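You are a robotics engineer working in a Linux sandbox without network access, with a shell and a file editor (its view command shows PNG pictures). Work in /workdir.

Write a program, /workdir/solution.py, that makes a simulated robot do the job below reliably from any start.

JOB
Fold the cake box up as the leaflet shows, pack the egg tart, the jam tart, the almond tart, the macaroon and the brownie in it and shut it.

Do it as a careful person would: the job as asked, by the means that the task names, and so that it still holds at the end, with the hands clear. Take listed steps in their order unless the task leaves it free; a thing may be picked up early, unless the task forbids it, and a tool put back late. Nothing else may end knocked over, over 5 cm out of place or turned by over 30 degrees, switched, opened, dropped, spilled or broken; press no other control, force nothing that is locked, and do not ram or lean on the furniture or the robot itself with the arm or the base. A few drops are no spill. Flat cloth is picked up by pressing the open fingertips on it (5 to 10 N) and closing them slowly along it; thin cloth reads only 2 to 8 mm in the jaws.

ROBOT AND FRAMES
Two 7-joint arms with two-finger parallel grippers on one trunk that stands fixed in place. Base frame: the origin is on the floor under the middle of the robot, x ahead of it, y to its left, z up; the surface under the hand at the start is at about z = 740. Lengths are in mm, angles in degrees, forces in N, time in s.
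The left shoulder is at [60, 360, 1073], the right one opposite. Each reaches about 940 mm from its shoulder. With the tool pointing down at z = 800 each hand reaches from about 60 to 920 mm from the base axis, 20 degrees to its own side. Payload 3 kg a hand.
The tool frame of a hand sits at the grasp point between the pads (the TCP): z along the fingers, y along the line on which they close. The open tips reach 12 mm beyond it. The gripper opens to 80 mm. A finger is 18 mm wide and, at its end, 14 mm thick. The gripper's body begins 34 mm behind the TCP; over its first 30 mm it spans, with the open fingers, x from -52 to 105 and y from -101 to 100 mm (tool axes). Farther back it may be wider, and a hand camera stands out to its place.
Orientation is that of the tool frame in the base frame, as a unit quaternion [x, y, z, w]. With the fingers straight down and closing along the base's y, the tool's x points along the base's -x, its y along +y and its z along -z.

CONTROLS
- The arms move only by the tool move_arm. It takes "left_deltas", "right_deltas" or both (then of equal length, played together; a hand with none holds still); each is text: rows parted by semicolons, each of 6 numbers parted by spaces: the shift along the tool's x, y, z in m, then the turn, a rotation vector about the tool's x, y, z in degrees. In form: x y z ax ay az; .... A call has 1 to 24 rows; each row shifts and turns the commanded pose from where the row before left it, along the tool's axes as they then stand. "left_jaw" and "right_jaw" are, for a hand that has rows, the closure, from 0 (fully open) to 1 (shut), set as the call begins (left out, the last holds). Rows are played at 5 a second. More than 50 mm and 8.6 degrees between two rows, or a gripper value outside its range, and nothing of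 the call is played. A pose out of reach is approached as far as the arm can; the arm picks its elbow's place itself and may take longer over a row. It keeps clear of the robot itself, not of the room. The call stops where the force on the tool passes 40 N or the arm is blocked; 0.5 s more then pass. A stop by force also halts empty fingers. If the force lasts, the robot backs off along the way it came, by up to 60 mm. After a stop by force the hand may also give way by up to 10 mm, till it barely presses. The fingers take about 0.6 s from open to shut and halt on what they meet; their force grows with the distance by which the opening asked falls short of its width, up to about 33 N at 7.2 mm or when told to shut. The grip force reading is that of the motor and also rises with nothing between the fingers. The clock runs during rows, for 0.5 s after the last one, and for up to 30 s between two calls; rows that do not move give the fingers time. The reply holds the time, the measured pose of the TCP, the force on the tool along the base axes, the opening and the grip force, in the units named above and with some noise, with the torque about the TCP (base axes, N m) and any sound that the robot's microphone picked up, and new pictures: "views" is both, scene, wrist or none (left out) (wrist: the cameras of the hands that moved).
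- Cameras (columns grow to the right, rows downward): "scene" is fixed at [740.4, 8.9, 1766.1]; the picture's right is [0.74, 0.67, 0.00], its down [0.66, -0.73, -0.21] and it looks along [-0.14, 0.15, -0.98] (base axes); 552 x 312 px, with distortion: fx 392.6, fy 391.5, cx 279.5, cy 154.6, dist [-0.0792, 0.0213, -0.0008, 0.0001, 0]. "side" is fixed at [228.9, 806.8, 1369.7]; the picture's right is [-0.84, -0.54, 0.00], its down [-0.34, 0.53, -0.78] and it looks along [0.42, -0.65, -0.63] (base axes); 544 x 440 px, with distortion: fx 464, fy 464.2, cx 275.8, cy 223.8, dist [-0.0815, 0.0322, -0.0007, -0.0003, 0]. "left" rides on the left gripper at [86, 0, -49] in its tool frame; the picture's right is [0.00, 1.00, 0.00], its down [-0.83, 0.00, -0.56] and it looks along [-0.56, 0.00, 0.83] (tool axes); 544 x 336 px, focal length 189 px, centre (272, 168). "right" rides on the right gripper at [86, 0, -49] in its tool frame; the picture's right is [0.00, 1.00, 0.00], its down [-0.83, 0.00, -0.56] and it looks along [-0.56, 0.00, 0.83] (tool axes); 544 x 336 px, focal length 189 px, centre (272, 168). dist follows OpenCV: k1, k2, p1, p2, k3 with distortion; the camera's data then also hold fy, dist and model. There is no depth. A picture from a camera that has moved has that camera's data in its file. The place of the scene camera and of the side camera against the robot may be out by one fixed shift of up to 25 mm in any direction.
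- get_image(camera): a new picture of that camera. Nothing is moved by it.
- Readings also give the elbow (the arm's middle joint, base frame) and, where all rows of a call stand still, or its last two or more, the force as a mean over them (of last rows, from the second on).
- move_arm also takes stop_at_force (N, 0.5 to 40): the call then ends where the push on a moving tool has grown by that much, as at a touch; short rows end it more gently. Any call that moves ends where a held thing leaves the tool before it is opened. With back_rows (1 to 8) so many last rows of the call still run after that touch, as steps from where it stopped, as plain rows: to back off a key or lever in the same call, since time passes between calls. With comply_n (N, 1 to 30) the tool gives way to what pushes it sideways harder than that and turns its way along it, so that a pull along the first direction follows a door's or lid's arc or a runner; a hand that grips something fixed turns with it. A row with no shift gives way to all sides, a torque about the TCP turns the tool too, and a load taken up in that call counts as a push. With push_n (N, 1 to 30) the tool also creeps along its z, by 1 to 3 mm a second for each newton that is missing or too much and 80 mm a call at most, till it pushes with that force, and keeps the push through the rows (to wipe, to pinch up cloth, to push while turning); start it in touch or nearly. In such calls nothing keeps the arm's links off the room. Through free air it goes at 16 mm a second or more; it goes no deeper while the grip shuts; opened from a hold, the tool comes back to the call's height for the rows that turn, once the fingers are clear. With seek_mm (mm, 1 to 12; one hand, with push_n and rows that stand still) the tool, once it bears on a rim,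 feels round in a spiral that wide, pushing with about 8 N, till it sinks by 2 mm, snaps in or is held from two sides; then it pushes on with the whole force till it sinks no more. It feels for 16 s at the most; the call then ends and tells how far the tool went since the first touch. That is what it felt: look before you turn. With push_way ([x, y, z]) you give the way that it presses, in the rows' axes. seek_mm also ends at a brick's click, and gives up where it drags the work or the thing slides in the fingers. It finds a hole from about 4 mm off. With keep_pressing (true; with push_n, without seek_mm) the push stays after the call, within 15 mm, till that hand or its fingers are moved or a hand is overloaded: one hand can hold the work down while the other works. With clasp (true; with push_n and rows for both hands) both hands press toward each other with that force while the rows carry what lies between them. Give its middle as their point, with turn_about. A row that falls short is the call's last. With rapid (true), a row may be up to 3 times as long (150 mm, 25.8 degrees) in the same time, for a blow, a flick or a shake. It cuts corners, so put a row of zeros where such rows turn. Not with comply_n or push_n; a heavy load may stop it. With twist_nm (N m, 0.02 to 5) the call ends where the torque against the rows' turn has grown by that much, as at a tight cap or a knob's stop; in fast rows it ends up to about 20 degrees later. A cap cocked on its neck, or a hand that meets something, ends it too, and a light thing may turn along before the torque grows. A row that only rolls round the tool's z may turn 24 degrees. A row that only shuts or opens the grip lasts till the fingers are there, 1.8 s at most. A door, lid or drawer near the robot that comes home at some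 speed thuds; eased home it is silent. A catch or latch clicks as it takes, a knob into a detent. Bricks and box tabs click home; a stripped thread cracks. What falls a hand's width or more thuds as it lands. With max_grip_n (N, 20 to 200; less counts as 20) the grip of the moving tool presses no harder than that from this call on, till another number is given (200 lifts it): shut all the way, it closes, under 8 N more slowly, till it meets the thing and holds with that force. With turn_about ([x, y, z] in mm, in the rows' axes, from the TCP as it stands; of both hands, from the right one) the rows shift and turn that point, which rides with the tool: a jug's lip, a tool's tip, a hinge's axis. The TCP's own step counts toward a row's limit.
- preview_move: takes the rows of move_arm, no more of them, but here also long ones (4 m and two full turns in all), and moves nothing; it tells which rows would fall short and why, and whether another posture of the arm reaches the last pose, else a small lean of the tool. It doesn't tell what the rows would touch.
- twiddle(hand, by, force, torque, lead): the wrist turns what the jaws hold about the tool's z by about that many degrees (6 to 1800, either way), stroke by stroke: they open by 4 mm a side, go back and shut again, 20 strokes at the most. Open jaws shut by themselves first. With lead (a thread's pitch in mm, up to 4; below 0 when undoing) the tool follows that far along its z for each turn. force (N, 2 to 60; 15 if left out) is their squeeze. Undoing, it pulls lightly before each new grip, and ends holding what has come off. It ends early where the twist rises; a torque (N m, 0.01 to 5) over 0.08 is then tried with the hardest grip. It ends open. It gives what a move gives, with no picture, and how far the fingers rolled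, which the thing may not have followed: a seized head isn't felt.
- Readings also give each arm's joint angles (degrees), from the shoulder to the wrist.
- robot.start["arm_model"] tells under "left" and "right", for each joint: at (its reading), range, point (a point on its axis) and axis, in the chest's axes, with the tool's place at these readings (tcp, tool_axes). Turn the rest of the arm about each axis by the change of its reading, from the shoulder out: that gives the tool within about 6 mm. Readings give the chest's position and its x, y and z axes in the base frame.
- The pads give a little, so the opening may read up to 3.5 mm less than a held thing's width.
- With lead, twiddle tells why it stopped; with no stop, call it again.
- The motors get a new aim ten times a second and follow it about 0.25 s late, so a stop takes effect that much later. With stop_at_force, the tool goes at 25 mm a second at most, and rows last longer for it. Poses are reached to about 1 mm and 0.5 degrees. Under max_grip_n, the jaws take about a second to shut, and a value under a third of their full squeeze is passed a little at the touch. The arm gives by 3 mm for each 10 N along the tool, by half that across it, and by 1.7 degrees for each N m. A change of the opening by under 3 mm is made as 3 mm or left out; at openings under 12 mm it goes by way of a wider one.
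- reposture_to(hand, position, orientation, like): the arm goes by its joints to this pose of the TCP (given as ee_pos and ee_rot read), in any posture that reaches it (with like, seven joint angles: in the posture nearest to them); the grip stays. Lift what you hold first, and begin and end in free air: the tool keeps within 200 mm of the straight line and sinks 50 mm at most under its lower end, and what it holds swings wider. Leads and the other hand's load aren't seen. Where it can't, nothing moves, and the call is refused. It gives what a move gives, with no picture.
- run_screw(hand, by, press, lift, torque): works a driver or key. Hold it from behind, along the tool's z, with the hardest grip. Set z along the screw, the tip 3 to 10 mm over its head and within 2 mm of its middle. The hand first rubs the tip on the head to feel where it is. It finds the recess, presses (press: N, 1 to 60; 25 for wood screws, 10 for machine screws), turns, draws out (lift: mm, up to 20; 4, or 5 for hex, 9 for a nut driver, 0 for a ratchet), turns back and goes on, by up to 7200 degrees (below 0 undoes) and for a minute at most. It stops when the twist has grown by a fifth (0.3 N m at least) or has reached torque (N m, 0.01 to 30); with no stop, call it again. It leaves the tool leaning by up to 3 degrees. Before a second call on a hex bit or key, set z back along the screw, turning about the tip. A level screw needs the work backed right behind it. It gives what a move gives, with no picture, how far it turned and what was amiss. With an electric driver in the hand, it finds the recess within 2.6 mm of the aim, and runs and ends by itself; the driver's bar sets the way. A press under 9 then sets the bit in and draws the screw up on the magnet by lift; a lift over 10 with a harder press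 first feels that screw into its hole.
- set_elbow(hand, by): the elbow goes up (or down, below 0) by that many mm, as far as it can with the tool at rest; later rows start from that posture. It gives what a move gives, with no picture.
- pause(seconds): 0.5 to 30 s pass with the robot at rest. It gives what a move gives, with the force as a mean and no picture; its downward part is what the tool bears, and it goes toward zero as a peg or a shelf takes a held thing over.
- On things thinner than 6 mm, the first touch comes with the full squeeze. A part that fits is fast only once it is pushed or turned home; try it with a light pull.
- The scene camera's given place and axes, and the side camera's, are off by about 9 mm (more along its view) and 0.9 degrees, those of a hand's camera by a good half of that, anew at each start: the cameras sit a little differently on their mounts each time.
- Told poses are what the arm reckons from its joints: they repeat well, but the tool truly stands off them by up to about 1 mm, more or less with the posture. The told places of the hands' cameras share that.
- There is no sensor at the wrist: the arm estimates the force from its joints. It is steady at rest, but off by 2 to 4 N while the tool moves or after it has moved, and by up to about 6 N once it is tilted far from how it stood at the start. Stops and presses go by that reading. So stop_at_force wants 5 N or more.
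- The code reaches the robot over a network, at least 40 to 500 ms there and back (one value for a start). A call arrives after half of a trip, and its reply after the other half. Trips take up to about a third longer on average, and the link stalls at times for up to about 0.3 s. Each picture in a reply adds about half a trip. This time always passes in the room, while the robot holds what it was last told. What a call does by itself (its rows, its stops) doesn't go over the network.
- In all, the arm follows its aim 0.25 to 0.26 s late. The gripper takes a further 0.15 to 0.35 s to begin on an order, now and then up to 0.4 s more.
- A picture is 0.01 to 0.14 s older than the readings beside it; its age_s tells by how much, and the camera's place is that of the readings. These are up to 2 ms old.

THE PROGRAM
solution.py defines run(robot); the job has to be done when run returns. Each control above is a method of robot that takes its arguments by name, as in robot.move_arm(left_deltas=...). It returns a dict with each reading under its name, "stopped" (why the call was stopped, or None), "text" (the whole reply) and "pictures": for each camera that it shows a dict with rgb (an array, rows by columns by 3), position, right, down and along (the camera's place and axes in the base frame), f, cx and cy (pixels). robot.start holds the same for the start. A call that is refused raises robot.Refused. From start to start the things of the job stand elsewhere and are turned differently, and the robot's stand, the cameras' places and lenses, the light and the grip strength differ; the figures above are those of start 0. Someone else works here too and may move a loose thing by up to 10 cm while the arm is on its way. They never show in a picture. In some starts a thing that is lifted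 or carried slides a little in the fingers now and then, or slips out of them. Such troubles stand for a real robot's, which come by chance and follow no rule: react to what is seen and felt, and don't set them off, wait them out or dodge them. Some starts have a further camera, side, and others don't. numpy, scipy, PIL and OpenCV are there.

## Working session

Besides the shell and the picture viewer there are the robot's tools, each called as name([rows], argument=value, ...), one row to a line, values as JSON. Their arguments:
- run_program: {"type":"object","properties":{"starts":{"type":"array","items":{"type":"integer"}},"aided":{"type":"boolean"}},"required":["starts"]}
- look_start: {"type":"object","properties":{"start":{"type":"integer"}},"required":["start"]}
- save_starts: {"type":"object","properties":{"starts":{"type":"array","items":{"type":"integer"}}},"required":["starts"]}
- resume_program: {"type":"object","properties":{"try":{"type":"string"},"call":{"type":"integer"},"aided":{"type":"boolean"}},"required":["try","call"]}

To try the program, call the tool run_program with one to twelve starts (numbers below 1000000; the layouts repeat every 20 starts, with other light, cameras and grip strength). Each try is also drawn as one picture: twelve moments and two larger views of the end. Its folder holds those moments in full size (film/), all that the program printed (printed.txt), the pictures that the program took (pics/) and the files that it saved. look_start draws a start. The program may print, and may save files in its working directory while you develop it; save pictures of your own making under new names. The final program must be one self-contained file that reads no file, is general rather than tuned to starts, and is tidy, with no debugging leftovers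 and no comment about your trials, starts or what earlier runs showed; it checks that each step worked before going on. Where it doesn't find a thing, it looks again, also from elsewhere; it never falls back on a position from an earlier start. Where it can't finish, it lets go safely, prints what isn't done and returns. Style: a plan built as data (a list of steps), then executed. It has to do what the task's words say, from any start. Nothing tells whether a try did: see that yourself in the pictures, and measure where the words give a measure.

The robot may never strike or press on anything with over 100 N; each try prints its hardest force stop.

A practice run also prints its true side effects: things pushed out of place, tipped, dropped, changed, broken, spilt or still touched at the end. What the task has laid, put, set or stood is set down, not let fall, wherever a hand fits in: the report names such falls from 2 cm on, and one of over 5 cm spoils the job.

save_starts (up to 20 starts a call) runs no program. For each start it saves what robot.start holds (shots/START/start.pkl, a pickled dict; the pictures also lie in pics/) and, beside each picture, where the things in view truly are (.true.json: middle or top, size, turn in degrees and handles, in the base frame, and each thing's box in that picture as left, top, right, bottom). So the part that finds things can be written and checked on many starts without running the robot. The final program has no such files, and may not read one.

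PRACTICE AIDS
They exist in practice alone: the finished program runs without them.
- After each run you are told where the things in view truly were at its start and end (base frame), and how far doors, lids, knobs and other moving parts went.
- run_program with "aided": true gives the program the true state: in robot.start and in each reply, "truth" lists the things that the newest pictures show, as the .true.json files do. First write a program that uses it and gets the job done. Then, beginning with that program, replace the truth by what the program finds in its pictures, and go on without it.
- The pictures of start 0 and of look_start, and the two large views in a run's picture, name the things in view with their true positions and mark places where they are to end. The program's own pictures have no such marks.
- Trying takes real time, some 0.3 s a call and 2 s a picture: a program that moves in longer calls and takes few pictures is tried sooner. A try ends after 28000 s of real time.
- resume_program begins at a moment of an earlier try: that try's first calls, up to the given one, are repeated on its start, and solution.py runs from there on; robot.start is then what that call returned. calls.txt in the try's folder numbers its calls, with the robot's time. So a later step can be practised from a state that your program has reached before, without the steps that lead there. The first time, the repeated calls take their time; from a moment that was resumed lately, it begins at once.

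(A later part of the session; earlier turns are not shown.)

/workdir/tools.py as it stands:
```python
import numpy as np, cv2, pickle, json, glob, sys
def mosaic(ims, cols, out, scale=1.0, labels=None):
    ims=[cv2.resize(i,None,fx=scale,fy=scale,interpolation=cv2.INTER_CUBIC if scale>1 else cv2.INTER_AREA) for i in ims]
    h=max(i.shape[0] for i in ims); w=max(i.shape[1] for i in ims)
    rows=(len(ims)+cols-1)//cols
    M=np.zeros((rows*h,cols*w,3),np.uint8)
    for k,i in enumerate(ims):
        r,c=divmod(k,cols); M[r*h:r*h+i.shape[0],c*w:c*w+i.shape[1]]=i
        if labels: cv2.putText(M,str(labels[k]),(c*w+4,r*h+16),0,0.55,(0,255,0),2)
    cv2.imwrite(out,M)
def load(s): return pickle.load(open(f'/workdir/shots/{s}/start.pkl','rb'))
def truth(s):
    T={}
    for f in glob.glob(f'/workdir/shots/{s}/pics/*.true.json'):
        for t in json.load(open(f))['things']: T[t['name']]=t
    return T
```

View /workdir/tmp/a.png

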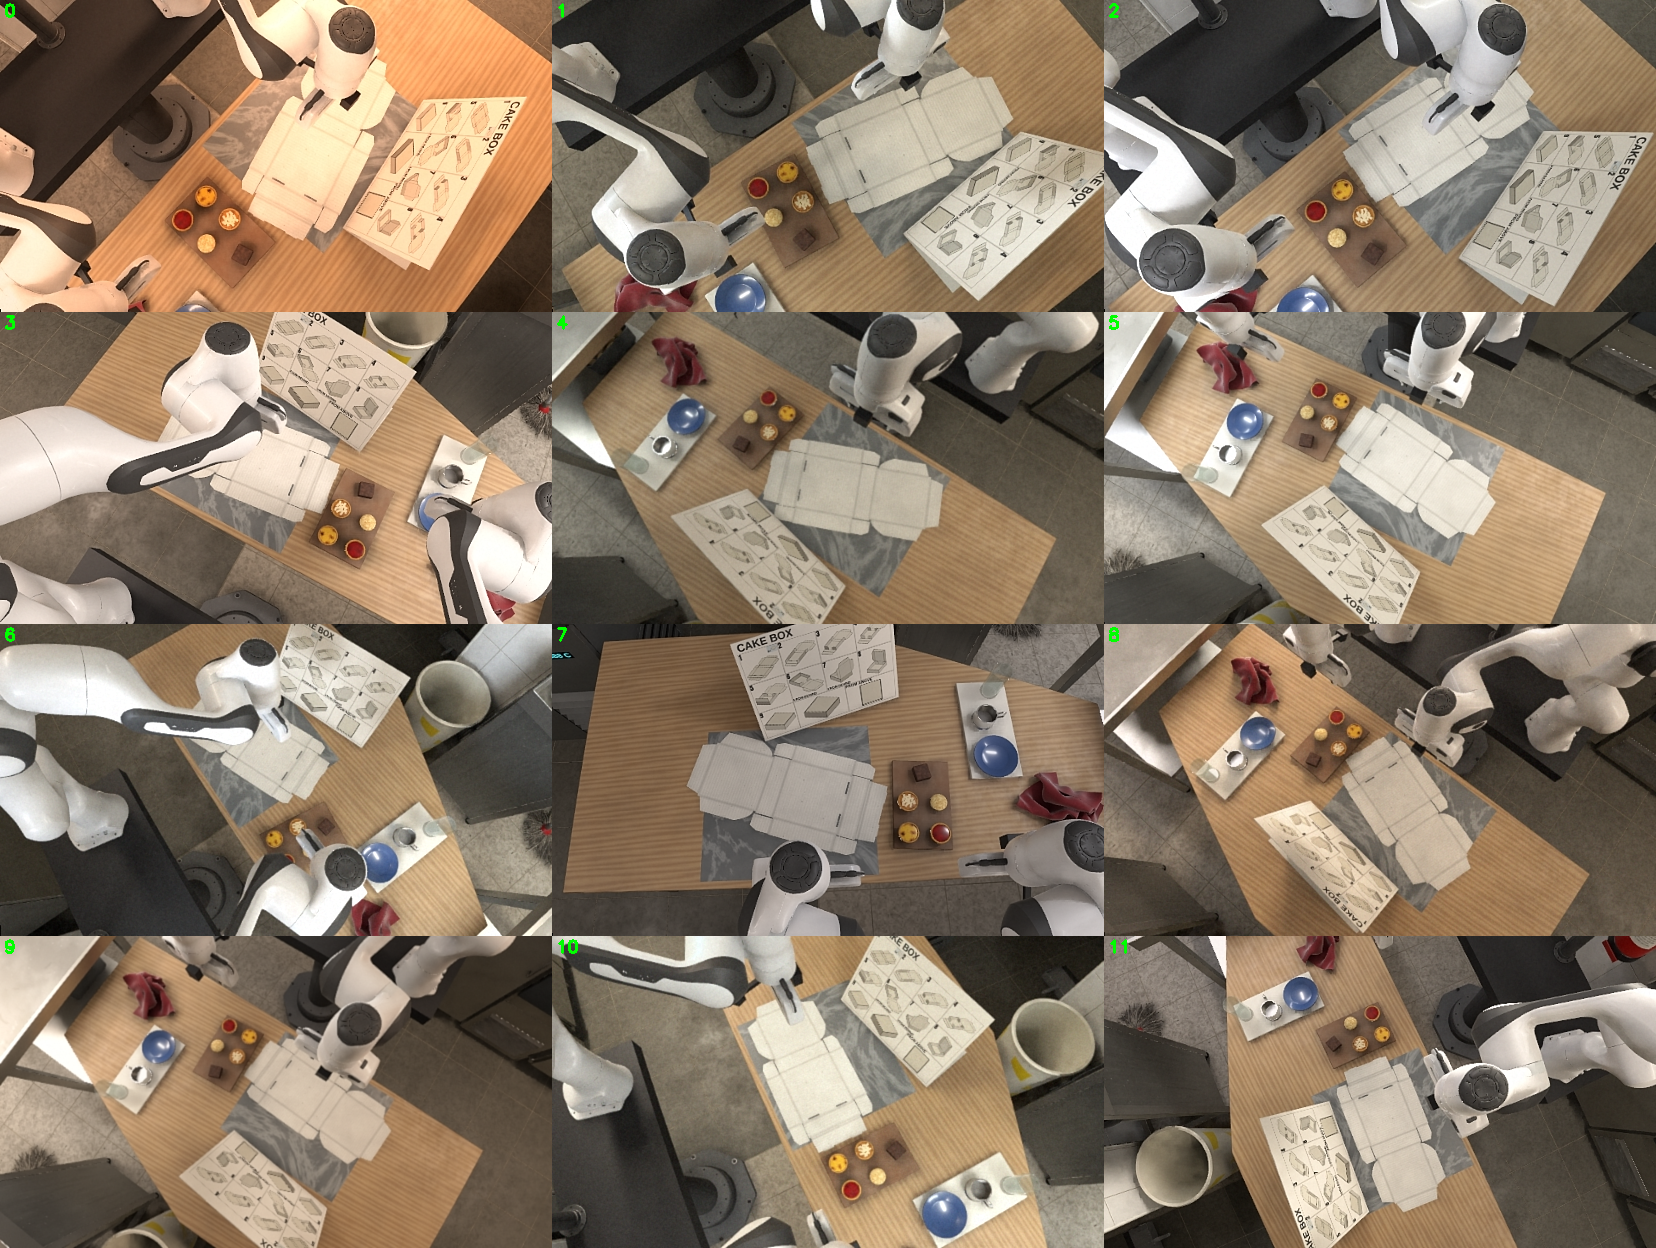

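View /workdir/tmp/c.png

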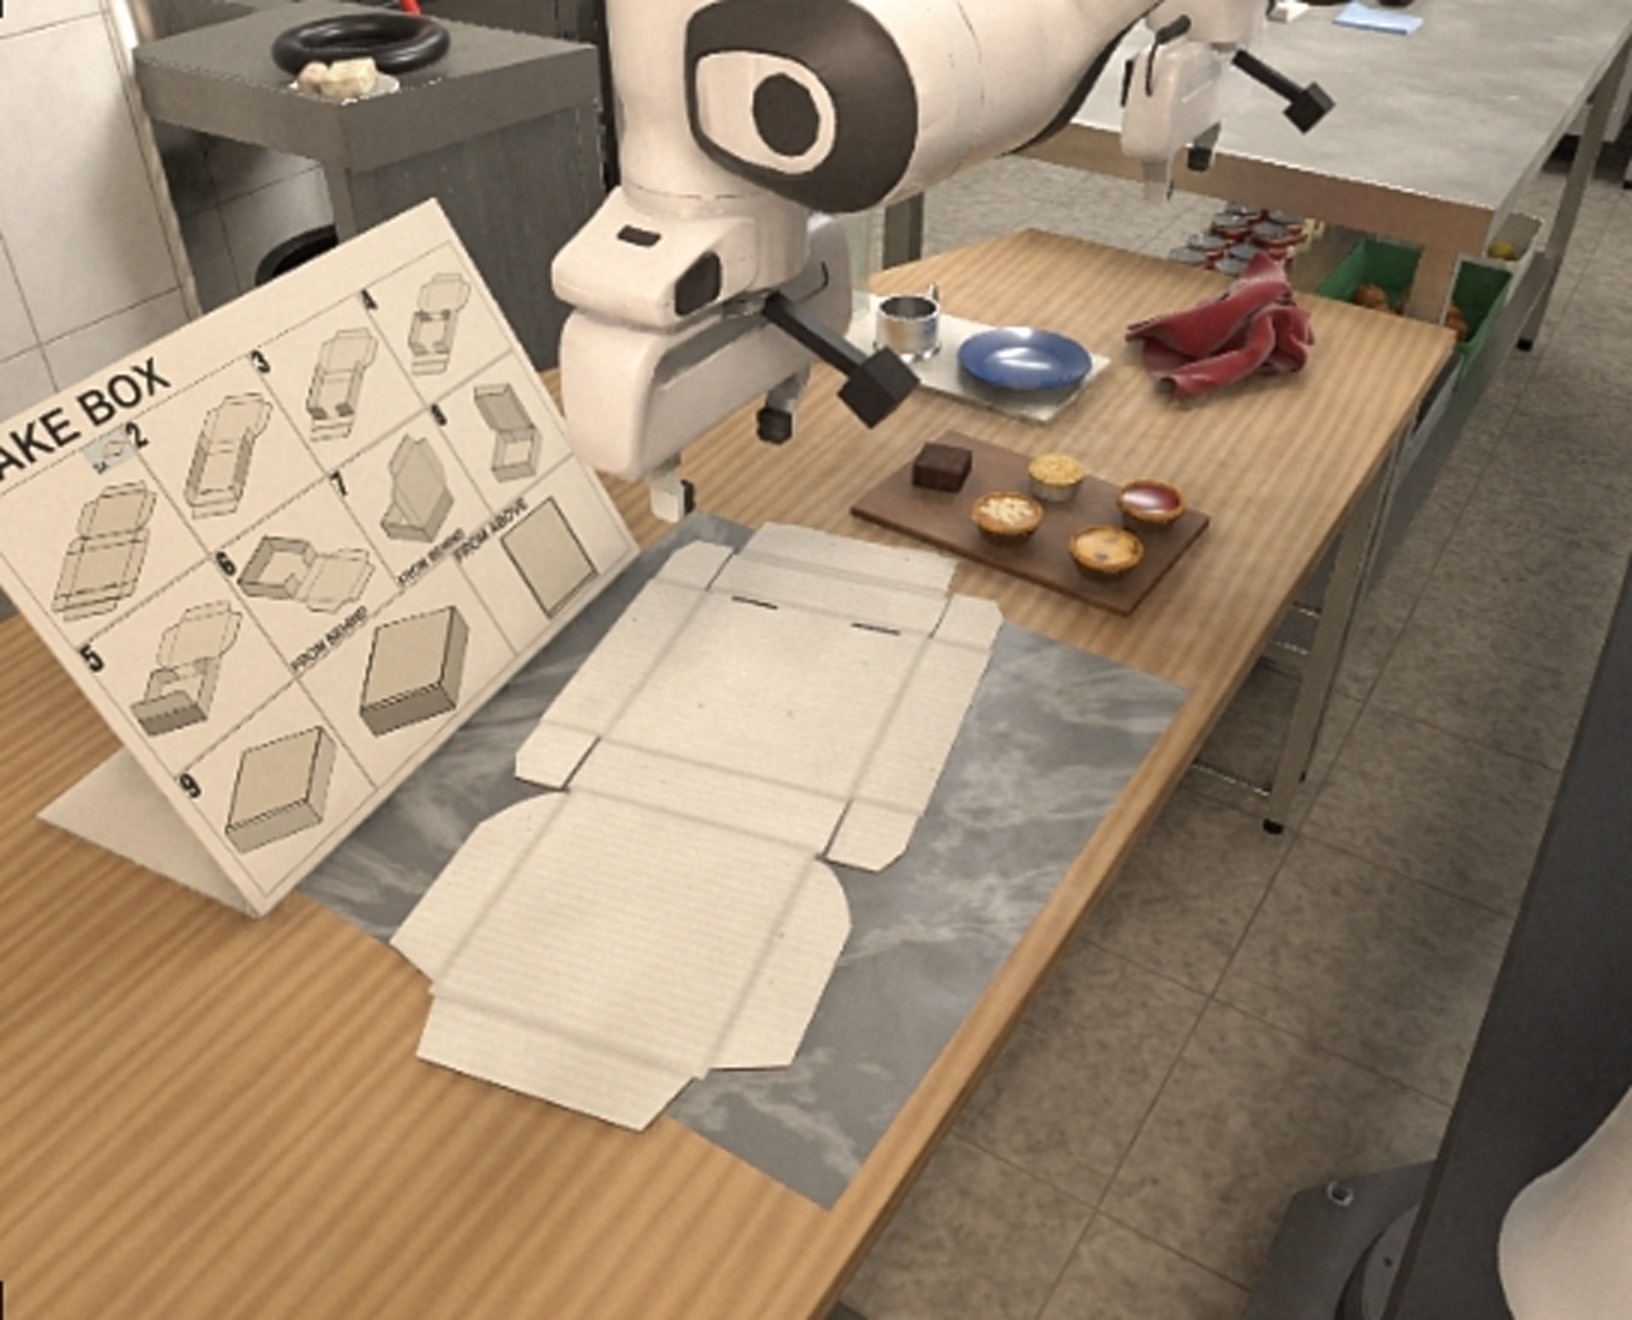

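```bash
cd /workdir; ls; python3 -c "
from tools import *
for s in (1,7):
    T=truth(s)
    for n,t in T.items():
        if n.startswith('cake'): print({k:v for k,v in t.items() if k!='box'})
names=set()
for s in range(20): names|=set(truth(s))
print(names)
mosaic([load(s)['pictures']['side']['rgb'][:,:,::-1] for s in range(1,13)],4,'tmp/c.png',scale=0.8,labels=list(range(1,13)))
"
```

```text
pics
shots
start0
tmp
tools.py
{'name': 'cake box', 'centre': [657.0, 222.0, 741.0], 'size': [173.0, 183.0, 3.0], 'yaw': -12.0, 'tilt': 0, 'foot_top_z': [740.0, 743.0]}
{'name': 'cake box inside', 'top': [657.0, 223.0, 743.0], 'size': [146.0, 146.0], 'yaw': -12.0}
{'name': 'cake box left side', 'centre': [548.0, 244.0, 741.0], 'moves': 'turns', 'axis': [0.2, 0.98, 0.0], 'pivot': [572.0, 239.0, 741.0], 'now': 0.0, 'shut_open': [90.0, 0.0]}
{'name': 'cake box left back ear', 'centre': [572.0, 357.0, 741.0], 'handles': [[585.0, 375.0, 741.0]], 'moves': 'turns', 'axis': [0.98, -0.2, 0.0], 'pivot': [566.0, 330.0, 741.0], 'now': 0.0, 'shut_open': [90.0, 0.0]}
{'name': 'cake box back wall', 'centre': [680.0, 335.0, 741.0], 'moves': 'turns', 'axis': [0.98, -0.2, 0.0], 'pivot': [675.0, 311.0, 741.0], 'now': -0.0, 'shut_open': [90.0, 0.0]}
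{'name': 'cake box left front ear', 'centre': [525.0, 129.0, 741.0], 'handles': [[530.0, 105.0, 741.0]], 'moves': 'turns', 'axis': [-0.98, 0.2, 0.0], 'pivot': [530.0, 158.0, 741.0], 'now': -0.0, 'shut_open': [90.0, 0.0]}
{'name': 'cake box front wall', 'centre': [634.0, 108.0, 741.0], 'moves': 'turns', 'axis': [-0.98, 0.2, 0.0], 'pivot': [638.0, 132.0, 741.0], 'now': -0.0, 'shut_open': [90.0, 0.0]}
{'name': 'cake box left lid wing', 'centre': [604.0, 467.0, 741.0], 'handles': [[593.0, 480.0, 741.0]], 'moves': 'turns', 'axis': [0.2, 0.98, 0.0], 'pivot': [622.0, 460.0, 741.0], 'now': 0.0, 'shut_open': [90.0, 0.0]}
{'name': 'cake box wall top', 'centre': [628.0, 81.0, 741.0], 'moves': 'turns', 'axis': [-0.98, 0.2, 0.0], 'pivot': [629.0, 85.0, 741.0], 'now': -0.0, 'shut_open': [90.0, 0.0]}
{'name': 'cake box', 'centre': [730.0, 172.0, 741.0], 'size': [173.0, 183.0, 3.0], 'yaw': -18.0, 'tilt': 0, 'foot_top_z': [740.0, 743.0]}
{'name': 'cake box inside', 'top': [731.0, 173.0, 743.0], 'size': [146.0, 146.0], 'yaw': -18.0}
{'name': 'cake box left front ear', 'centre': [589.0, 93.0, 741.0], 'handles': [[592.0, 69.0, 741.0]], 'moves': 'turns', 'axis': [-0.95, 0.3, 0.0], 'pivot': [598.0, 121.0, 741.0], 'now': -0.0, 'shut_open': [90.0, 0.0]}
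{'name': 'cake box left side', 'centre': [625.0, 205.0, 741.0], 'moves': 'turns', 'axis': [0.3, 0.95, 0.0], 'pivot': [648.0, 198.0, 741.0], 'now': 0.0, 'shut_open': [90.0, 0.0]}
{'name': 'cake box left back ear', 'centre': [660.0, 315.0, 741.0], 'handles': [[675.0, 332.0, 741.0]], 'moves': 'turns', 'axis': [0.95, -0.3, 0.0], 'pivot': [651.0, 289.0, 741.0], 'now': 0.0, 'shut_open': [90.0, 0.0]}
{'name': 'cake box front wall', 'centre': [695.0, 61.0, 741.0], 'moves': 'turns', 'axis': [-0.95, 0.3, 0.0], 'pivot': [703.0, 84.0, 741.0], 'now': -0.0, 'shut_open': [90.0, 0.0]}
{'name': 'cake box wall top', 'centre': [687.0, 35.0, 741.0], 'moves': 'turns', 'axis': [-0.95, 0.3, 0.0], 'pivot': [688.0, 39.0, 741.0], 'now': -0.0, 'shut_open': [90.0, 0.0]}
{'name': 'cake box inner wall', 'centre': [679.0, 10.0, 741.0], 'handles': [[674.0, -5.0, 741.0]], 'moves': 'turns', 'axis': [-0.95, 0.3, 0.0], 'pivot': [686.0, 32.0, 741.0], 'now': 0.0, 'shut_open': [90.0, 0.0]}
{'name': 'cake box back wall', 'centre': [765.0, 282.0, 741.0], 'moves': 'turns', 'axis': [0.95, -0.3, 0.0], 'pivot': [758.0, 259.0, 741.0], 'now': -0.0, 'shut_open': [90.0, 0.0]}
{'name': 'cake box left lid wing', 'centre': [704.0, 421.0, 741.0], 'handles': [[695.0, 435.0, 741.0]], 'moves': 'turns', 'axis': [0.3, 0.95, 0.0], 'pivot': [721.0, 412.0, 741.0], 'now': 0.0, 'shut_open': [90.0, 0.0]}
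{'tall coffee glass', 'cake box inner wall', 'cake box left side', 'red napkin', 'cake box wall top', 'cake box right front ear', 'cake box back wall', 'cake box left lid wing', 'cake box left back ear', 'cake box front wall', 'cake box right back ear', 'brown pastry board', 'cake box inside', 'brownie', 'glass holder', 'cake box lid', 'jam tart', 'cake box', 'almond tart', 'cake box right side', 'cake box left front ear', 'white serving board', 'blue saucer', 'macaroon', 'egg tart', 'cake box right lid wing'}
```

View /workdir/tmp/c.png

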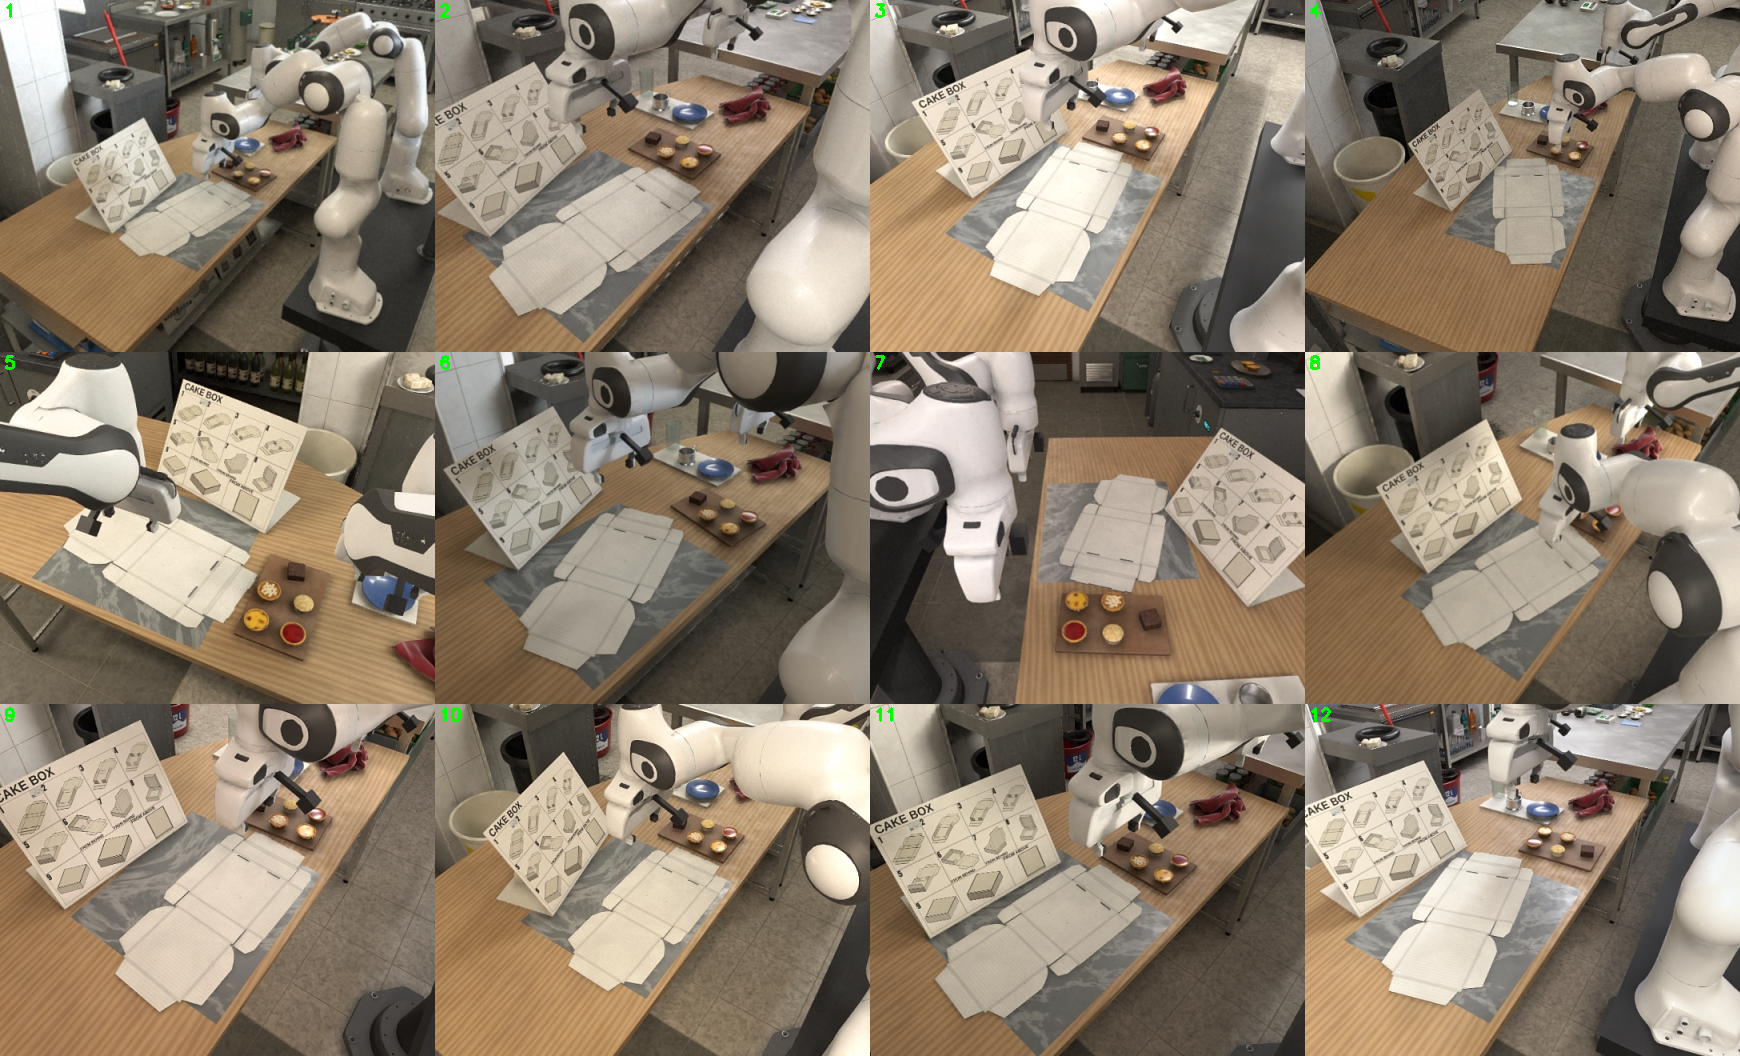

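```bash
cd /workdir; cat >> tools.py <<'E'
def ray(p,u,v):
    K=np.array([[p['f'],0,p['cx']],[0,p.get('fy',p['f']),p['cy']],[0,0,1.]])
    d=np.array(p.get('dist',np.zeros(5)),float)
    n=cv2.undistortPoints(np.array([[[u,v]]],float),K,d)[0,0]
    r=np.array(p['right'])*n[0]+np.array(p['down'])*n[1]+np.array(p['along'])
    return np.array(p['position'],float),r/np.linalg.norm(r)
def onz(p,u,v,z):
    o,r=ray(p,u,v); return o+r*(z-o[2])/r[2]
def tri(rays):
    A=sum(np.eye(3)-np.outer(r,r) for o,r in rays); b=sum((np.eye(3)-np.outer(r,r))@o for o,r in rays)
    return np.linalg.solve(A,b)
def proj(p,X):
    X=np.atleast_2d(X)-np.array(p['position'])
    z=X@np.array(p['along']); x=X@np.array(p['right'])/z; y=X@np.array(p['down'])/z
    if 'dist' in p:
        k1,k2,p1,p2,k3=p['dist']; r2=x*x+y*y; s=1+k1*r2+k2*r2**2+k3*r2**3
        x,y=x*s+2*p1*x*y+p2*(r2+2*x*x), y*s+p1*(r2+2*y*y)+2*p2*x*y
    return np.stack([x*p['f']+p['cx'],y*p.get('fy',p['f'])+p['cy']],-1)
E
python3 -c "
from tools import *
d=load(0)['pictures'];s=d['side'];c=d['scene']
print(onz(s,260/3,915/3,740),onz(s,638/3,550/3,740),onz(c,422,98,740),onz(c,345,231,740))
print(tri([ray(s,435/3,200/3),ray(c,428,270)]))
print(onz(s,830/3,1210/3,740),onz(s,1188/3,688/3,740),onz(s,700/3,512/3,740))
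"

```

```text
[808.75429083 531.35278868 740.        ] [860.45911418 105.18558705 740.        ] [780.02869962 557.92526282 740.        ] [854.44861538 134.60814657 740.        ]
[ 984.63772011  147.34527696 1017.99844687]
[420.68482885 505.44036081 740.        ] [421.96636453  30.68767349 740.        ] [852.26421132  32.77300573 740.        ]
```

```bash
cd /workdir; mkdir -p dev; cat > dev/base0.py <<'E'
import numpy as np, cv2, json, pickle
from scipy.spatial.transform import Rotation as Rot, Slerp
np.set_printoptions(precision=1,suppress=True,linewidth=200)
def unit(v): v=np.array(v,float); return v/np.linalg.norm(v)
def axes(z,x):
    z=unit(z); x=np.array(x,float); x=unit(x-z*(x@z)); return np.stack([x,np.cross(z,x),z],1)
class Bot:
    def __init__(s,robot):
        s.r=robot; s.last=robot.start; s.cmd={}; s.sync('left'); s.sync('right')
    def meas(s,h): return np.array(s.last[h+'_ee_pos'],float), Rot.from_quat(s.last[h+'_ee_rot']).as_matrix()
    def sync(s,h): s.cmd[h]=s.meas(h)
    def line(s,a,b,n):
        sl=Slerp([0,1],Rot.from_matrix([a[1],b[1]]))
        return [(a[0]+(np.array(b[0])-a[0])*k/n, sl(k/n).as_matrix()) for k in range(1,n+1)]
    def nrows(s,a,b,step,turn):
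        return max(1,int(np.ceil(max(np.linalg.norm(np.array(b[0])-a[0])/step, np.degrees(Rot.from_matrix(a[1].T@b[1]).magnitude())/turn)-1e-6)))
    def rows(s,h,poses):
        a=s.cmd[h]; out=[]
        for b in poses:
            d=a[1].T@(b[0]-a[0])/1000; w=Rot.from_matrix(a[1].T@b[1]).as_rotvec(degrees=True)
            out.append(' '.join(f'{v:.6f}' for v in [*d,*w])); a=b
        return '; '.join(out)
    def play(s,paths,jaw={},**kw):
        n=len(next(iter(paths.values())))
        for i in range(0,n,24):
            args=dict(kw)
            if i+24<n: args.pop('views',None)
            for h,p in paths.items():
                args[h+'_deltas']=s.rows(h,p[i:i+24])
                if h in jaw: args[h+'_jaw']=jaw[h]
            s.last=s.r.move_arm(**args)
            for h,p in paths.items(): s.cmd[h]=p[i:i+24][-1]
            if s.last['stopped']:
                print('STOP',s.last['stopped'])
                for h in paths: s.sync(h)
                break
        return s.last
    def go(s,step=40,turn=8,jaw={},left=None,right=None,**kw):
        tg={h:(np.array(t[0],float),t[1]) for h,t in (('left',left),('right',right)) if t is not None}
        n=max(s.nrows(s.cmd[h],t,step,turn) for h,t in tg.items())
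        return s.play({h:s.line(s.cmd[h],t,n) for h,t in tg.items()},jaw,**kw)
E
cat > dev/e1.py <<'E'
def run(robot):
    b=Bot(robot)
    D=axes([0,0,-1],[-1,0,0])
    r=b.go(left=([640,60,900],D),views='wrist'); print(r['text'])
    r=b.go(left=([640,210,880],D),views='wrist')
    r=b.go(left=([600,440,880],D),views='wrist')
    r=b.go(left=([620,330,1000],D))
    r=b.go(left=([620,330,1000],axes([0,0,-1],[0,1,0])))
    r=b.go(left=([620,330,1000],axes([0,0,-1],[1,0.1,0])))
    print(r['left_joint angles'])
    A=np.array([805,540,740.]);B=np.array([858,115,740.]);C=np.array([984.6,147,1018.])
    ex=unit(B-A); up=unit((C-B)-ex*((C-B)@ex)); n=np.cross(up,ex)
    if n[0]<0: n=-n
    print(ex,up,n)
    R=axes(n,up)
    def at(u,v,d): return (A+ex*u+up*v-n*d,R)
    r=b.go(left=at(210,130,160),views='wrist'); print(r['text'])
    for v,us in ((165,(60,160,270,370)),(85,(370,270,160,60))):
        for u in us:
            r=b.go(left=at(u,v,55),views='wrist'); print(r['left_ee_pos'],r['left_joint angles'],r['left_contact_force'])
    print(r.get('truth'))
E
cat dev/base0.py dev/e1.py > solution.py
```

```text
(no output)
```

run_program(starts=[0], aided=true)

```text
start 0: the program ran to its end; ended at 32 s after 15 calls; force stops 0; side effects: none; picture: runs/002_start0/film.png
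truly, at the start (base frame, mm): cake box middle [657.0, 213.0, 741.0], turned 13.0 degrees; egg tart middle [520.0, -35.0, 761.0], turned -92.0 degrees; cake box inside top [657.0, 215.0, 743.0], turned 13.0 degrees; jam tart middle [517.0, -119.0, 761.0], turned -88.0 degrees; almond tart middle [605.0, -38.0, 761.0], turned -84.0 degrees; macaroon middle [602.0, -121.0, 762.0], turned -80.0 degrees; brownie middle [688.0, -82.0, 761.0], turned -76.0 degrees; cake box back wall middle [631.0, 326.0, 741.0], turned to -0.0 degrees (shut 90.0, open 0.0); cake box left back ear middle [523.0, 300.0, 741.0], turned to 0.0 degrees (shut 90.0, open 0.0); blue saucer middle [720.0, -300.0, 758.0], turned -90.0 degrees; cake box right back ear middle [738.0, 350.0, 741.0], turned to 0.0 degrees (shut 90.0, open 0.0); cake box lid middle [605.0, 433.0, 741.0], turned to 0.0 degrees (shut 90.0, open 0.0); cake box left side middle [550.0, 187.0, 741.0], turned to 0.0 degrees (shut 90.0, open 0.0); cake box left lid wing middle [506.0, 413.0, 741.0], turned to 0.0 degrees (shut 90.0, open 0.0); cake box right side middle [765.0, 238.0, 741.0], turned to 0.0 degrees (shut 90.0, open 0.0); cake box right lid wing middle [702.0, 459.0, 741.0], turned to 0.0 degrees (shut 90.0, open 0.0)
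truly, at the end (base frame, mm): cake box middle [657.0, 213.0, 741.0], turned 13.0 degrees; egg tart middle [520.0, -35.0, 761.0], turned -92.0 degrees; cake box inside top [657.0, 215.0, 743.0], turned 13.0 degrees; jam tart middle [517.0, -119.0, 761.0], turned -88.0 degrees; almond tart middle [605.0, -38.0, 761.0], turned -84.0 degrees; macaroon middle [602.0, -121.0, 762.0], turned -80.0 degrees; brownie middle [688.0, -82.0, 761.0], turned -76.0 degrees; cake box leaflet middle [905.0, 357.0, 873.0], turned -83.0 degrees; cake box right back ear middle [738.0, 350.0, 741.0], turned to 0.0 degrees (shut 90.0, open 0.0); cake box right lid wing middle [702.0, 459.0, 741.0], turned to 0.0 degrees (shut 90.0, open 0.0); cake box right side middle [765.0, 238.0, 741.0], turned to 0.0 degrees (shut 90.0, open 0.0); cake box back wall middle [631.0, 326.0, 741.0], turned to -0.0 degrees (shut 90.0, open 0.0); cake box lid middle [605.0, 433.0, 741.0], turned to 0.0 degrees (shut 90.0, open 0.0); blue saucer middle [720.0, -300.0, 758.0], turned -90.0 degrees; cake box lid flap middle [581.0, 536.0, 741.0], turned to 0.0 degrees (shut 90.0, open 0.0); red napkin middle [568.0, -477.0, 768.0], its own corners [[547.0, -447.0, 741.0], [566.0, -601.0, 741.0], [664.0, -413.0, 767.0], [582.0, -328.0, 749.0]], 21% lying open
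truly, parts that move: cake box back wall turns from 90 (shut) to 0 (open) degrees: -0 at the start, -0 to -0 on the way, -0 at the end; cake box left back ear turns from 90 (shut) to 0 (open) degrees: 0 at the start, 0 to 0 on the way, 0 at the end; cake box right back ear turns from 90 (shut) to 0 (open) degrees: 0 at the start, 0 to 0 on the way, 0 at the end; cake box lid turns from 90 (shut) to 0 (open) degrees: 0 at the start, 0 to 0 on the way, 0 at the end; cake box left side turns from 90 (shut) to 0 (open) degrees: 0 at the start, 0 to 0 on the way, 0 at the end; cake box left lid wing turns from 90 (shut) to 0 (open) degrees: 0 at the start, 0 to 0 on the way, 0 at the end; cake box right side turns from 90 (shut) to 0 (open) degrees: 0 at the start, 0 to 0 on the way, 0 at the end; cake box right lid wing turns from 90 (shut) to 0 (open) degrees: 0 at the start, 0 to 0 on the way, 0 at the end
, 'tilt': 0, 'foot_top_z': [750.0, 771.0]}, {'name': 'cake box inside', 'top': [657.0, 215.0, 743.0], 'size': [146.0, 146.0], 'yaw': 13.0}, {'name': 'jam tart', 'centre': [517.0, -119.0, 761.0], 'size': [55.0, 55.0, 22.0], 'yaw': -88.0, 'tilt': 0, 'foot_top_z': [750.0, 771.0]}, {'name': 'almond tart', 'centre': [605.0, -38.0, 761.0], 'size': [55.0, 55.0, 22.0], 'yaw': -84.0, 'tilt': 0, 'foot_top_z': [750.0, 771.0]}, {'name': 'macaroon', 'centre': [602.0, -121.0, 762.0], 'size': [46.0, 45.0, 24.0], 'yaw': -80.0, 'tilt': 0, 'foot_top_z': [750.0, 774.0]}, {'name': 'brownie', 'centre': [688.0, -82.0, 761.0], 'size': [42.0, 42.0, 22.0], 'yaw': -76.0, 'tilt': 0, 'foot_top_z': [750.0, 772.0]}, {'name': 'cake box leaflet', 'centre': [905.0, 357.0, 873.0], 'size': [420.0, 193.0, 265.0], 'yaw': -83.0, 'tilt': 0, 'foot_top_z': [740.0, 1005.0]}, {'name': 'cake box right back ear',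 'centre': [738.0, 350.0, 741.0], 'handles': [[729.0, 369.0, 741.0]], 'moves': 'turns', 'axis': [0.97, 0.23, 0.0], 'pivot': [745.0, 324.0, 741.0], 'now': 0.0, 'shut_open': [90.0, 0.0]}, {'name': 'cake box right lid wing', 'centre': [702.0, 459.0, 741.0], 'handles': [[713.0, 473.0, 741.0]], 'moves': 'turns', 'axis': [0.23, -0.97, 0.0], 'pivot': [685.0, 452.0, 741.0], 'now': 0.0, 'shut_open': [90.0, 0.0]}, {'name': 'cake box right side', 'centre': [765.0, 238.0, 741.0], 'moves': 'turns', 'axis': [0.23, -0.97, 0.0], 'pivot': [741.0, 233.0, 741.0], 'now': 0.0, 'shut_open': [90.0, 0.0]}, {'name': 'cake box back wall', 'centre': [631.0, 326.0, 741.0], 'moves': 'turns', 'axis': [0.97, 0.23, 0.0], 'pivot': [636.0, 302.0, 741.0], 'now': -0.0, 'shut_open': [90.0, 0.0]}, {'name': 'cake box lid', 'centre': [605.0, 433.0, 741.0], 'moves': 'turns', 'axis': [0.97, 0.23, 0.0], 'pivot': [625.0, 349.0, 741.0], 'now': 0.0, 'shut_open': [90.0, 0.0]}, {'name': 'blue saucer', 'centre': [720.0, -300.0, 758.0], 'size': [130.0, 130.0, 16.0], 'yaw': -90.0, 'tilt': 0, 'foot_top_z': [750.0, 766.0]}, {'name': 'cake box lid flap', 'centre': [581.0, 536.0, 741.0], 'handles': [[578.0, 548.0, 741.0]], 'moves': 'turns', 'axis': [0.97, 0.23, 0.0], 'pivot': [585.0, 517.0, 741.0], 'now': 0.0, 'shut_open': [90.0, 0.0]}, {'name': 'red napkin', 'centre': [568.0, -477.0, 768.0], 'corners': [[582.0, -328.0, 749.0], [497.0, -468.0, 750.0], [566.0, -601.0, 741.0], [666.0, -428.0, 758.0]], 'top_z': 822.0, 'own_corners': [[547.0, -447.0, 741.0], [566.0, -601.0, 741.0], [664.0, -413.0, 767.0], [582.0, -328.0, 749.0]], 'lies_open': 0.21}]
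```

```bash
cd /workdir; ls runs/002_start0 runs/002_start0/*/; cat runs/002_start0/calls.txt | cut -c1-200; grep -v "^\[{" runs/002_start0/printed.txt | cut -c1-250; python3 -c "
from tools import *
f=sorted(glob.glob('runs/002_start0/pics/*left.png'))
print(f)
mosaic([cv2.imread(x) for x in f[-9:]],3,'tmp/a.png')
"
```

```text
runs/002_start0:
calls.txt
film
film.png
pics
printed.txt
solution.py

runs/002_start0/film/:
00_0s.png
01_6s.png
02_6s.png
03_11s.png
04_11s.png
05_19s.png
06_19s.png
07_24s.png
08_24s.png
09_30s.png
10_30s.png
11_32s.png

runs/002_start0/pics/:
000_left.json
000_left.png
000_right.json
000_right.png
000_scene.json
000_scene.png
000_side.json
000_side.png
001_left.json
001_left.png
002_left.json
002_left.png
003_left.json
003_left.png
009_left.json
009_left.png
011_left.json
011_left.png
012_left.json
012_left.png
013_left.json
013_left.png
015_left.json
015_left.png
016_left.json
016_left.png
017_left.json
017_left.png
018_left.json
018_left.png
020_left.json
020_left.png
1 2.1 s move_arm
2 3.9 s move_arm
3 6.1 s move_arm
4 8.2 s move_arm
5 11.4 s move_arm
6 14.5 s move_arm
7 18.7 s move_arm
8 20.8 s move_arm
9 22.4 s move_arm
10 24.1 s move_arm
11 25.7 s move_arm
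12 27.1 s move_arm
13 28.8 s move_arm
14 30.4 s move_arm
15 32.1 s move_arm
clock: 2.1
left_ee_pos: [639.8, 59.7, 900.0]
left_ee_rot: [0.0, 1.0, 0.001, 0.0]
left_contact_force: [-0.5, 0.4, 0.0]
left_torque: [-0.27, -0.11, 0.13]
left_opening: 79.9
left_grasp_force: 0.0
left_joint angles: [21.5, 29.7, 6.5, 103.2, -4.5, 47.5, 30.3]
left_elbow: [268.9, 268.0, 1307.0]
right_ee_pos: [585.6, -270.4, 979.6]
right_ee_rot: [0.0, 1.0, 0.0, 0.0]
right_contact_force: [1.1, -1.2, -0.6]
right_torque: [0.28, 0.23, -0.22]
right_opening: 79.9
right_grasp_force: 0.0
right_joint angles: [4.9, 4.1, 4.8, 127.9, -0.5, 48.0, 10.0]
right_elbow: [164.0, -344.0, 1381.8]
left joints allow a turn about the tool's z of: [260.0, -120.0]
chest position: [-0.1, 0.3, 1073.1]
chest axes: [[1.0, 0.0, 0.0001], [0.0, 1.0, -0.0001], [-0.0001, 0.0001, 1.0]]
[-8.2, 6.8, 11.6, 121.2, -1.9, 51.9, -170.0]
[ 0.1 -1.   0. ] [0.4 0.1 0.9] [ 0.9  0.1 -0.4]
clock: 18.7
left_ee_pos: [741.5, 320.3, 926.0]
left_ee_rot: [0.841, 0.052, 0.538, -0.032]
left_contact_force: [-0.4, 2.3, -0.8]
left_torque: [-0.57, -0.28, 0.09]
left_opening: 79.9
left_grasp_force: 0.1
left_joint angles: [-34.3, 31.9, 39.3, 115.4, -152.2, 32.7, -38.9]
left_elbow: [271.9, 441.1, 1308.0]
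right_ee_pos: [585.7, -270.4, 979.4]
right_ee_rot: [0.0, 1.0, 0.0, -0.001]
right_contact_force: [-1.1, -0.2, -0.6]
right_torque: [0.11, -0.12, -0.06]
right_opening: 79.9
right_grasp_force: 0.1
right_joint angles: [4.9, 4.1, 4.8, 127.9, -0.5, 48.0, 10.0]
right_elbow: [164.0, -344.0, 1381.8]
left joints allow a turn about the tool's z of: [210.0, -220.0]
chest position: [0.1, 0.3, 1073.1]
chest axes: [[1.0, 0.0, -0.0001], [0.0, 1.0, -0.0001], [0.0001, 0.0001, 1.0]]
[832.0, 482.1, 912.8] [-40.9, 50.7, 36.4, 85.6, -164.4, 14.4, -43.4] [-0.2, 1.4, 0.1]
[844.5, 385.0, 912.8] [-30.2, 48.3, 32.5, 88.4, -152.1, 21.0, -47.9] [-0.7, 3.1, -1.0]
[857.7, 274.0, 912.0] [-20.4, 50.2, 32.6, 86.7, -139.4, 28.1, -56.4] [-1.5, 2.7, -1.8]
[871.0, 175.1, 913.3] [-11.2, 55.2, 33.9, 79.7, -129.8, 34.1, -64.6] [-0.9, 2.1, -0.9]
[837.1, 170.8, 840.2] [-9.6, 57.3, 31.5, 85.5, -139.5, 38.9, -52.6] [-1.7, 0.4, -0.3]
[824.1, 269.8, 839.8] [-18.6, 52.4, 30.2, 92.6, -149.6, 34.1, -44.5] [-1.1, 2.1, -1.1]
[810.6, 379.0, 840.2] [-28.8, 50.2, 30.2, 95.4, -162.7, 28.8, -36.5] [0.2, 0.5, -0.6]
[806.3, 416.3, 841.0] [-55.9, 69.6, 58.0, 97.8, -163.8, 33.5, -68.4] [-0.4, 0.7, 0.5]
['runs/002_start0/pics/000_left.png', 'runs/002_start0/pics/001_left.png', 'runs/002_start0/pics/002_left.png', 'runs/002_start0/pics/003_left.png', 'runs/002_start0/pics/009_left.png', 'runs/002_start0/pics/011_left.png', 'runs/002_start0/pics/012_left.png', 'runs/002_start0/pics/013_left.png', 'runs/002_start0/pics/015_left.png', 'runs/002_start0/pics/016_left.png', 'runs/002_start0/pics/017_left.png', 'runs/002_start0/pics/018_left.png', 'runs/002_start0/pics/020_left.png']
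```

View /workdir/tmp/a.png

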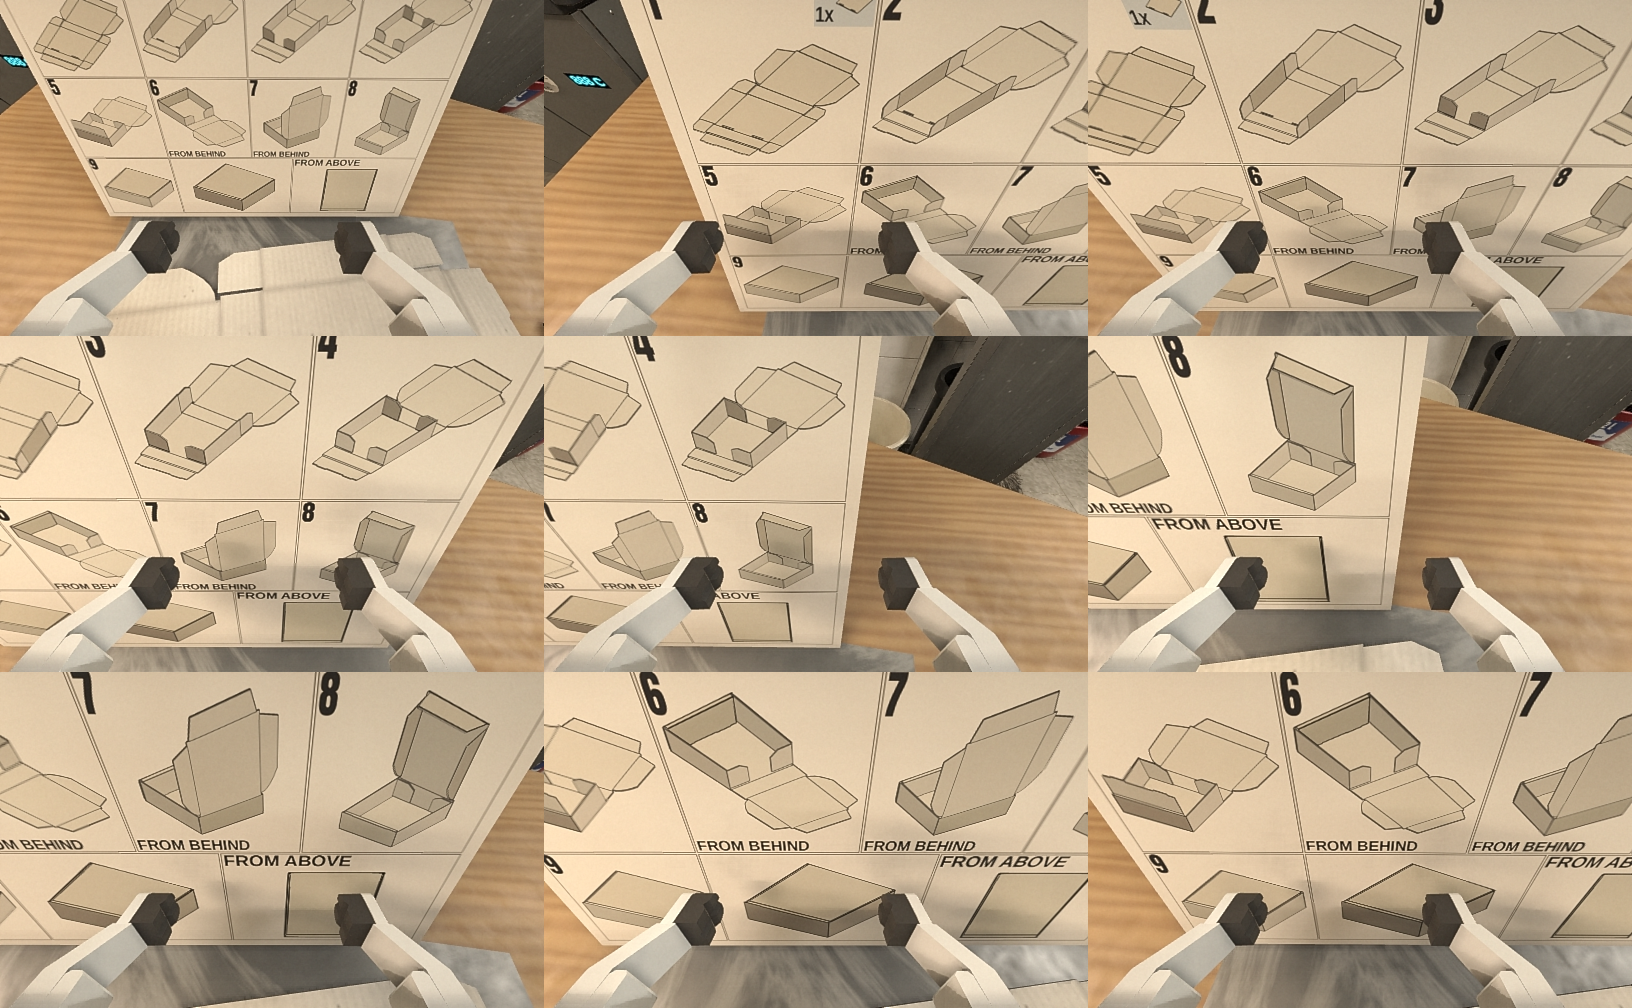

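```bash
cd /workdir; cat >> tools.py <<'E'
def pic(path):
    p=json.load(open(path.replace('.png','.json'))); p['bgr']=cv2.imread(path); p['rgb']=p['bgr'][:,:,::-1]; return p
def rect(p,c,yaw,xr,yr,z,sc):
    xs=np.arange(xr[0],xr[1],1/sc); ys=np.arange(yr[1],yr[0],-1/sc)
    X,Y=np.meshgrid(xs,ys); a=np.radians(yaw)
    W=np.stack([c[0]+X*np.cos(a)-Y*np.sin(a),c[1]+X*np.sin(a)+Y*np.cos(a),X*0+z],-1).reshape(-1,3)
    uv=proj(p,W).reshape(*X.shape,2).astype(np.float32)
    return cv2.remap(np.ascontiguousarray(p['rgb'][:,:,::-1]),uv[...,0],uv[...,1],cv2.INTER_CUBIC)
def ticks(im,xr,yr,sc,step=20):
    for x in range(int(np.ceil(xr[0]/step))*step,int(xr[1]),step):
        u=int((x-xr[0])*sc); cv2.line(im,(u,0),(u,12),(255,0,0),1); cv2.putText(im,str(x),(u-12,24),0,0.4,(255,0,0),1)
    for y in range(int(np.ceil(yr[0]/step))*step,int(yr[1]),step):
        v=int((yr[1]-y)*sc); cv2.line(im,(0,v),(12,v),(255,0,0),1); cv2.putText(im,str(y),(14,v+4),0,0.4,(255,0,0),1)
    return im
E
python3 -c "
from tools import *
R='runs/002_start0/pics/'
a=ticks(rect(pic(R+'001_left.png'),(657,213),13.3,(-150,150),(-220,0),743,4),(-150,150),(-220,0),4)
cv2.imwrite('tmp/a.png',a)
a=ticks(rect(pic(R+'003_left.png'),(657,213),13.3,(-150,150),(60,380),743,4),(-150,150),(60,380),4)
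cv2.imwrite('tmp/b.png',a)
"
```

```text
(no output)
```

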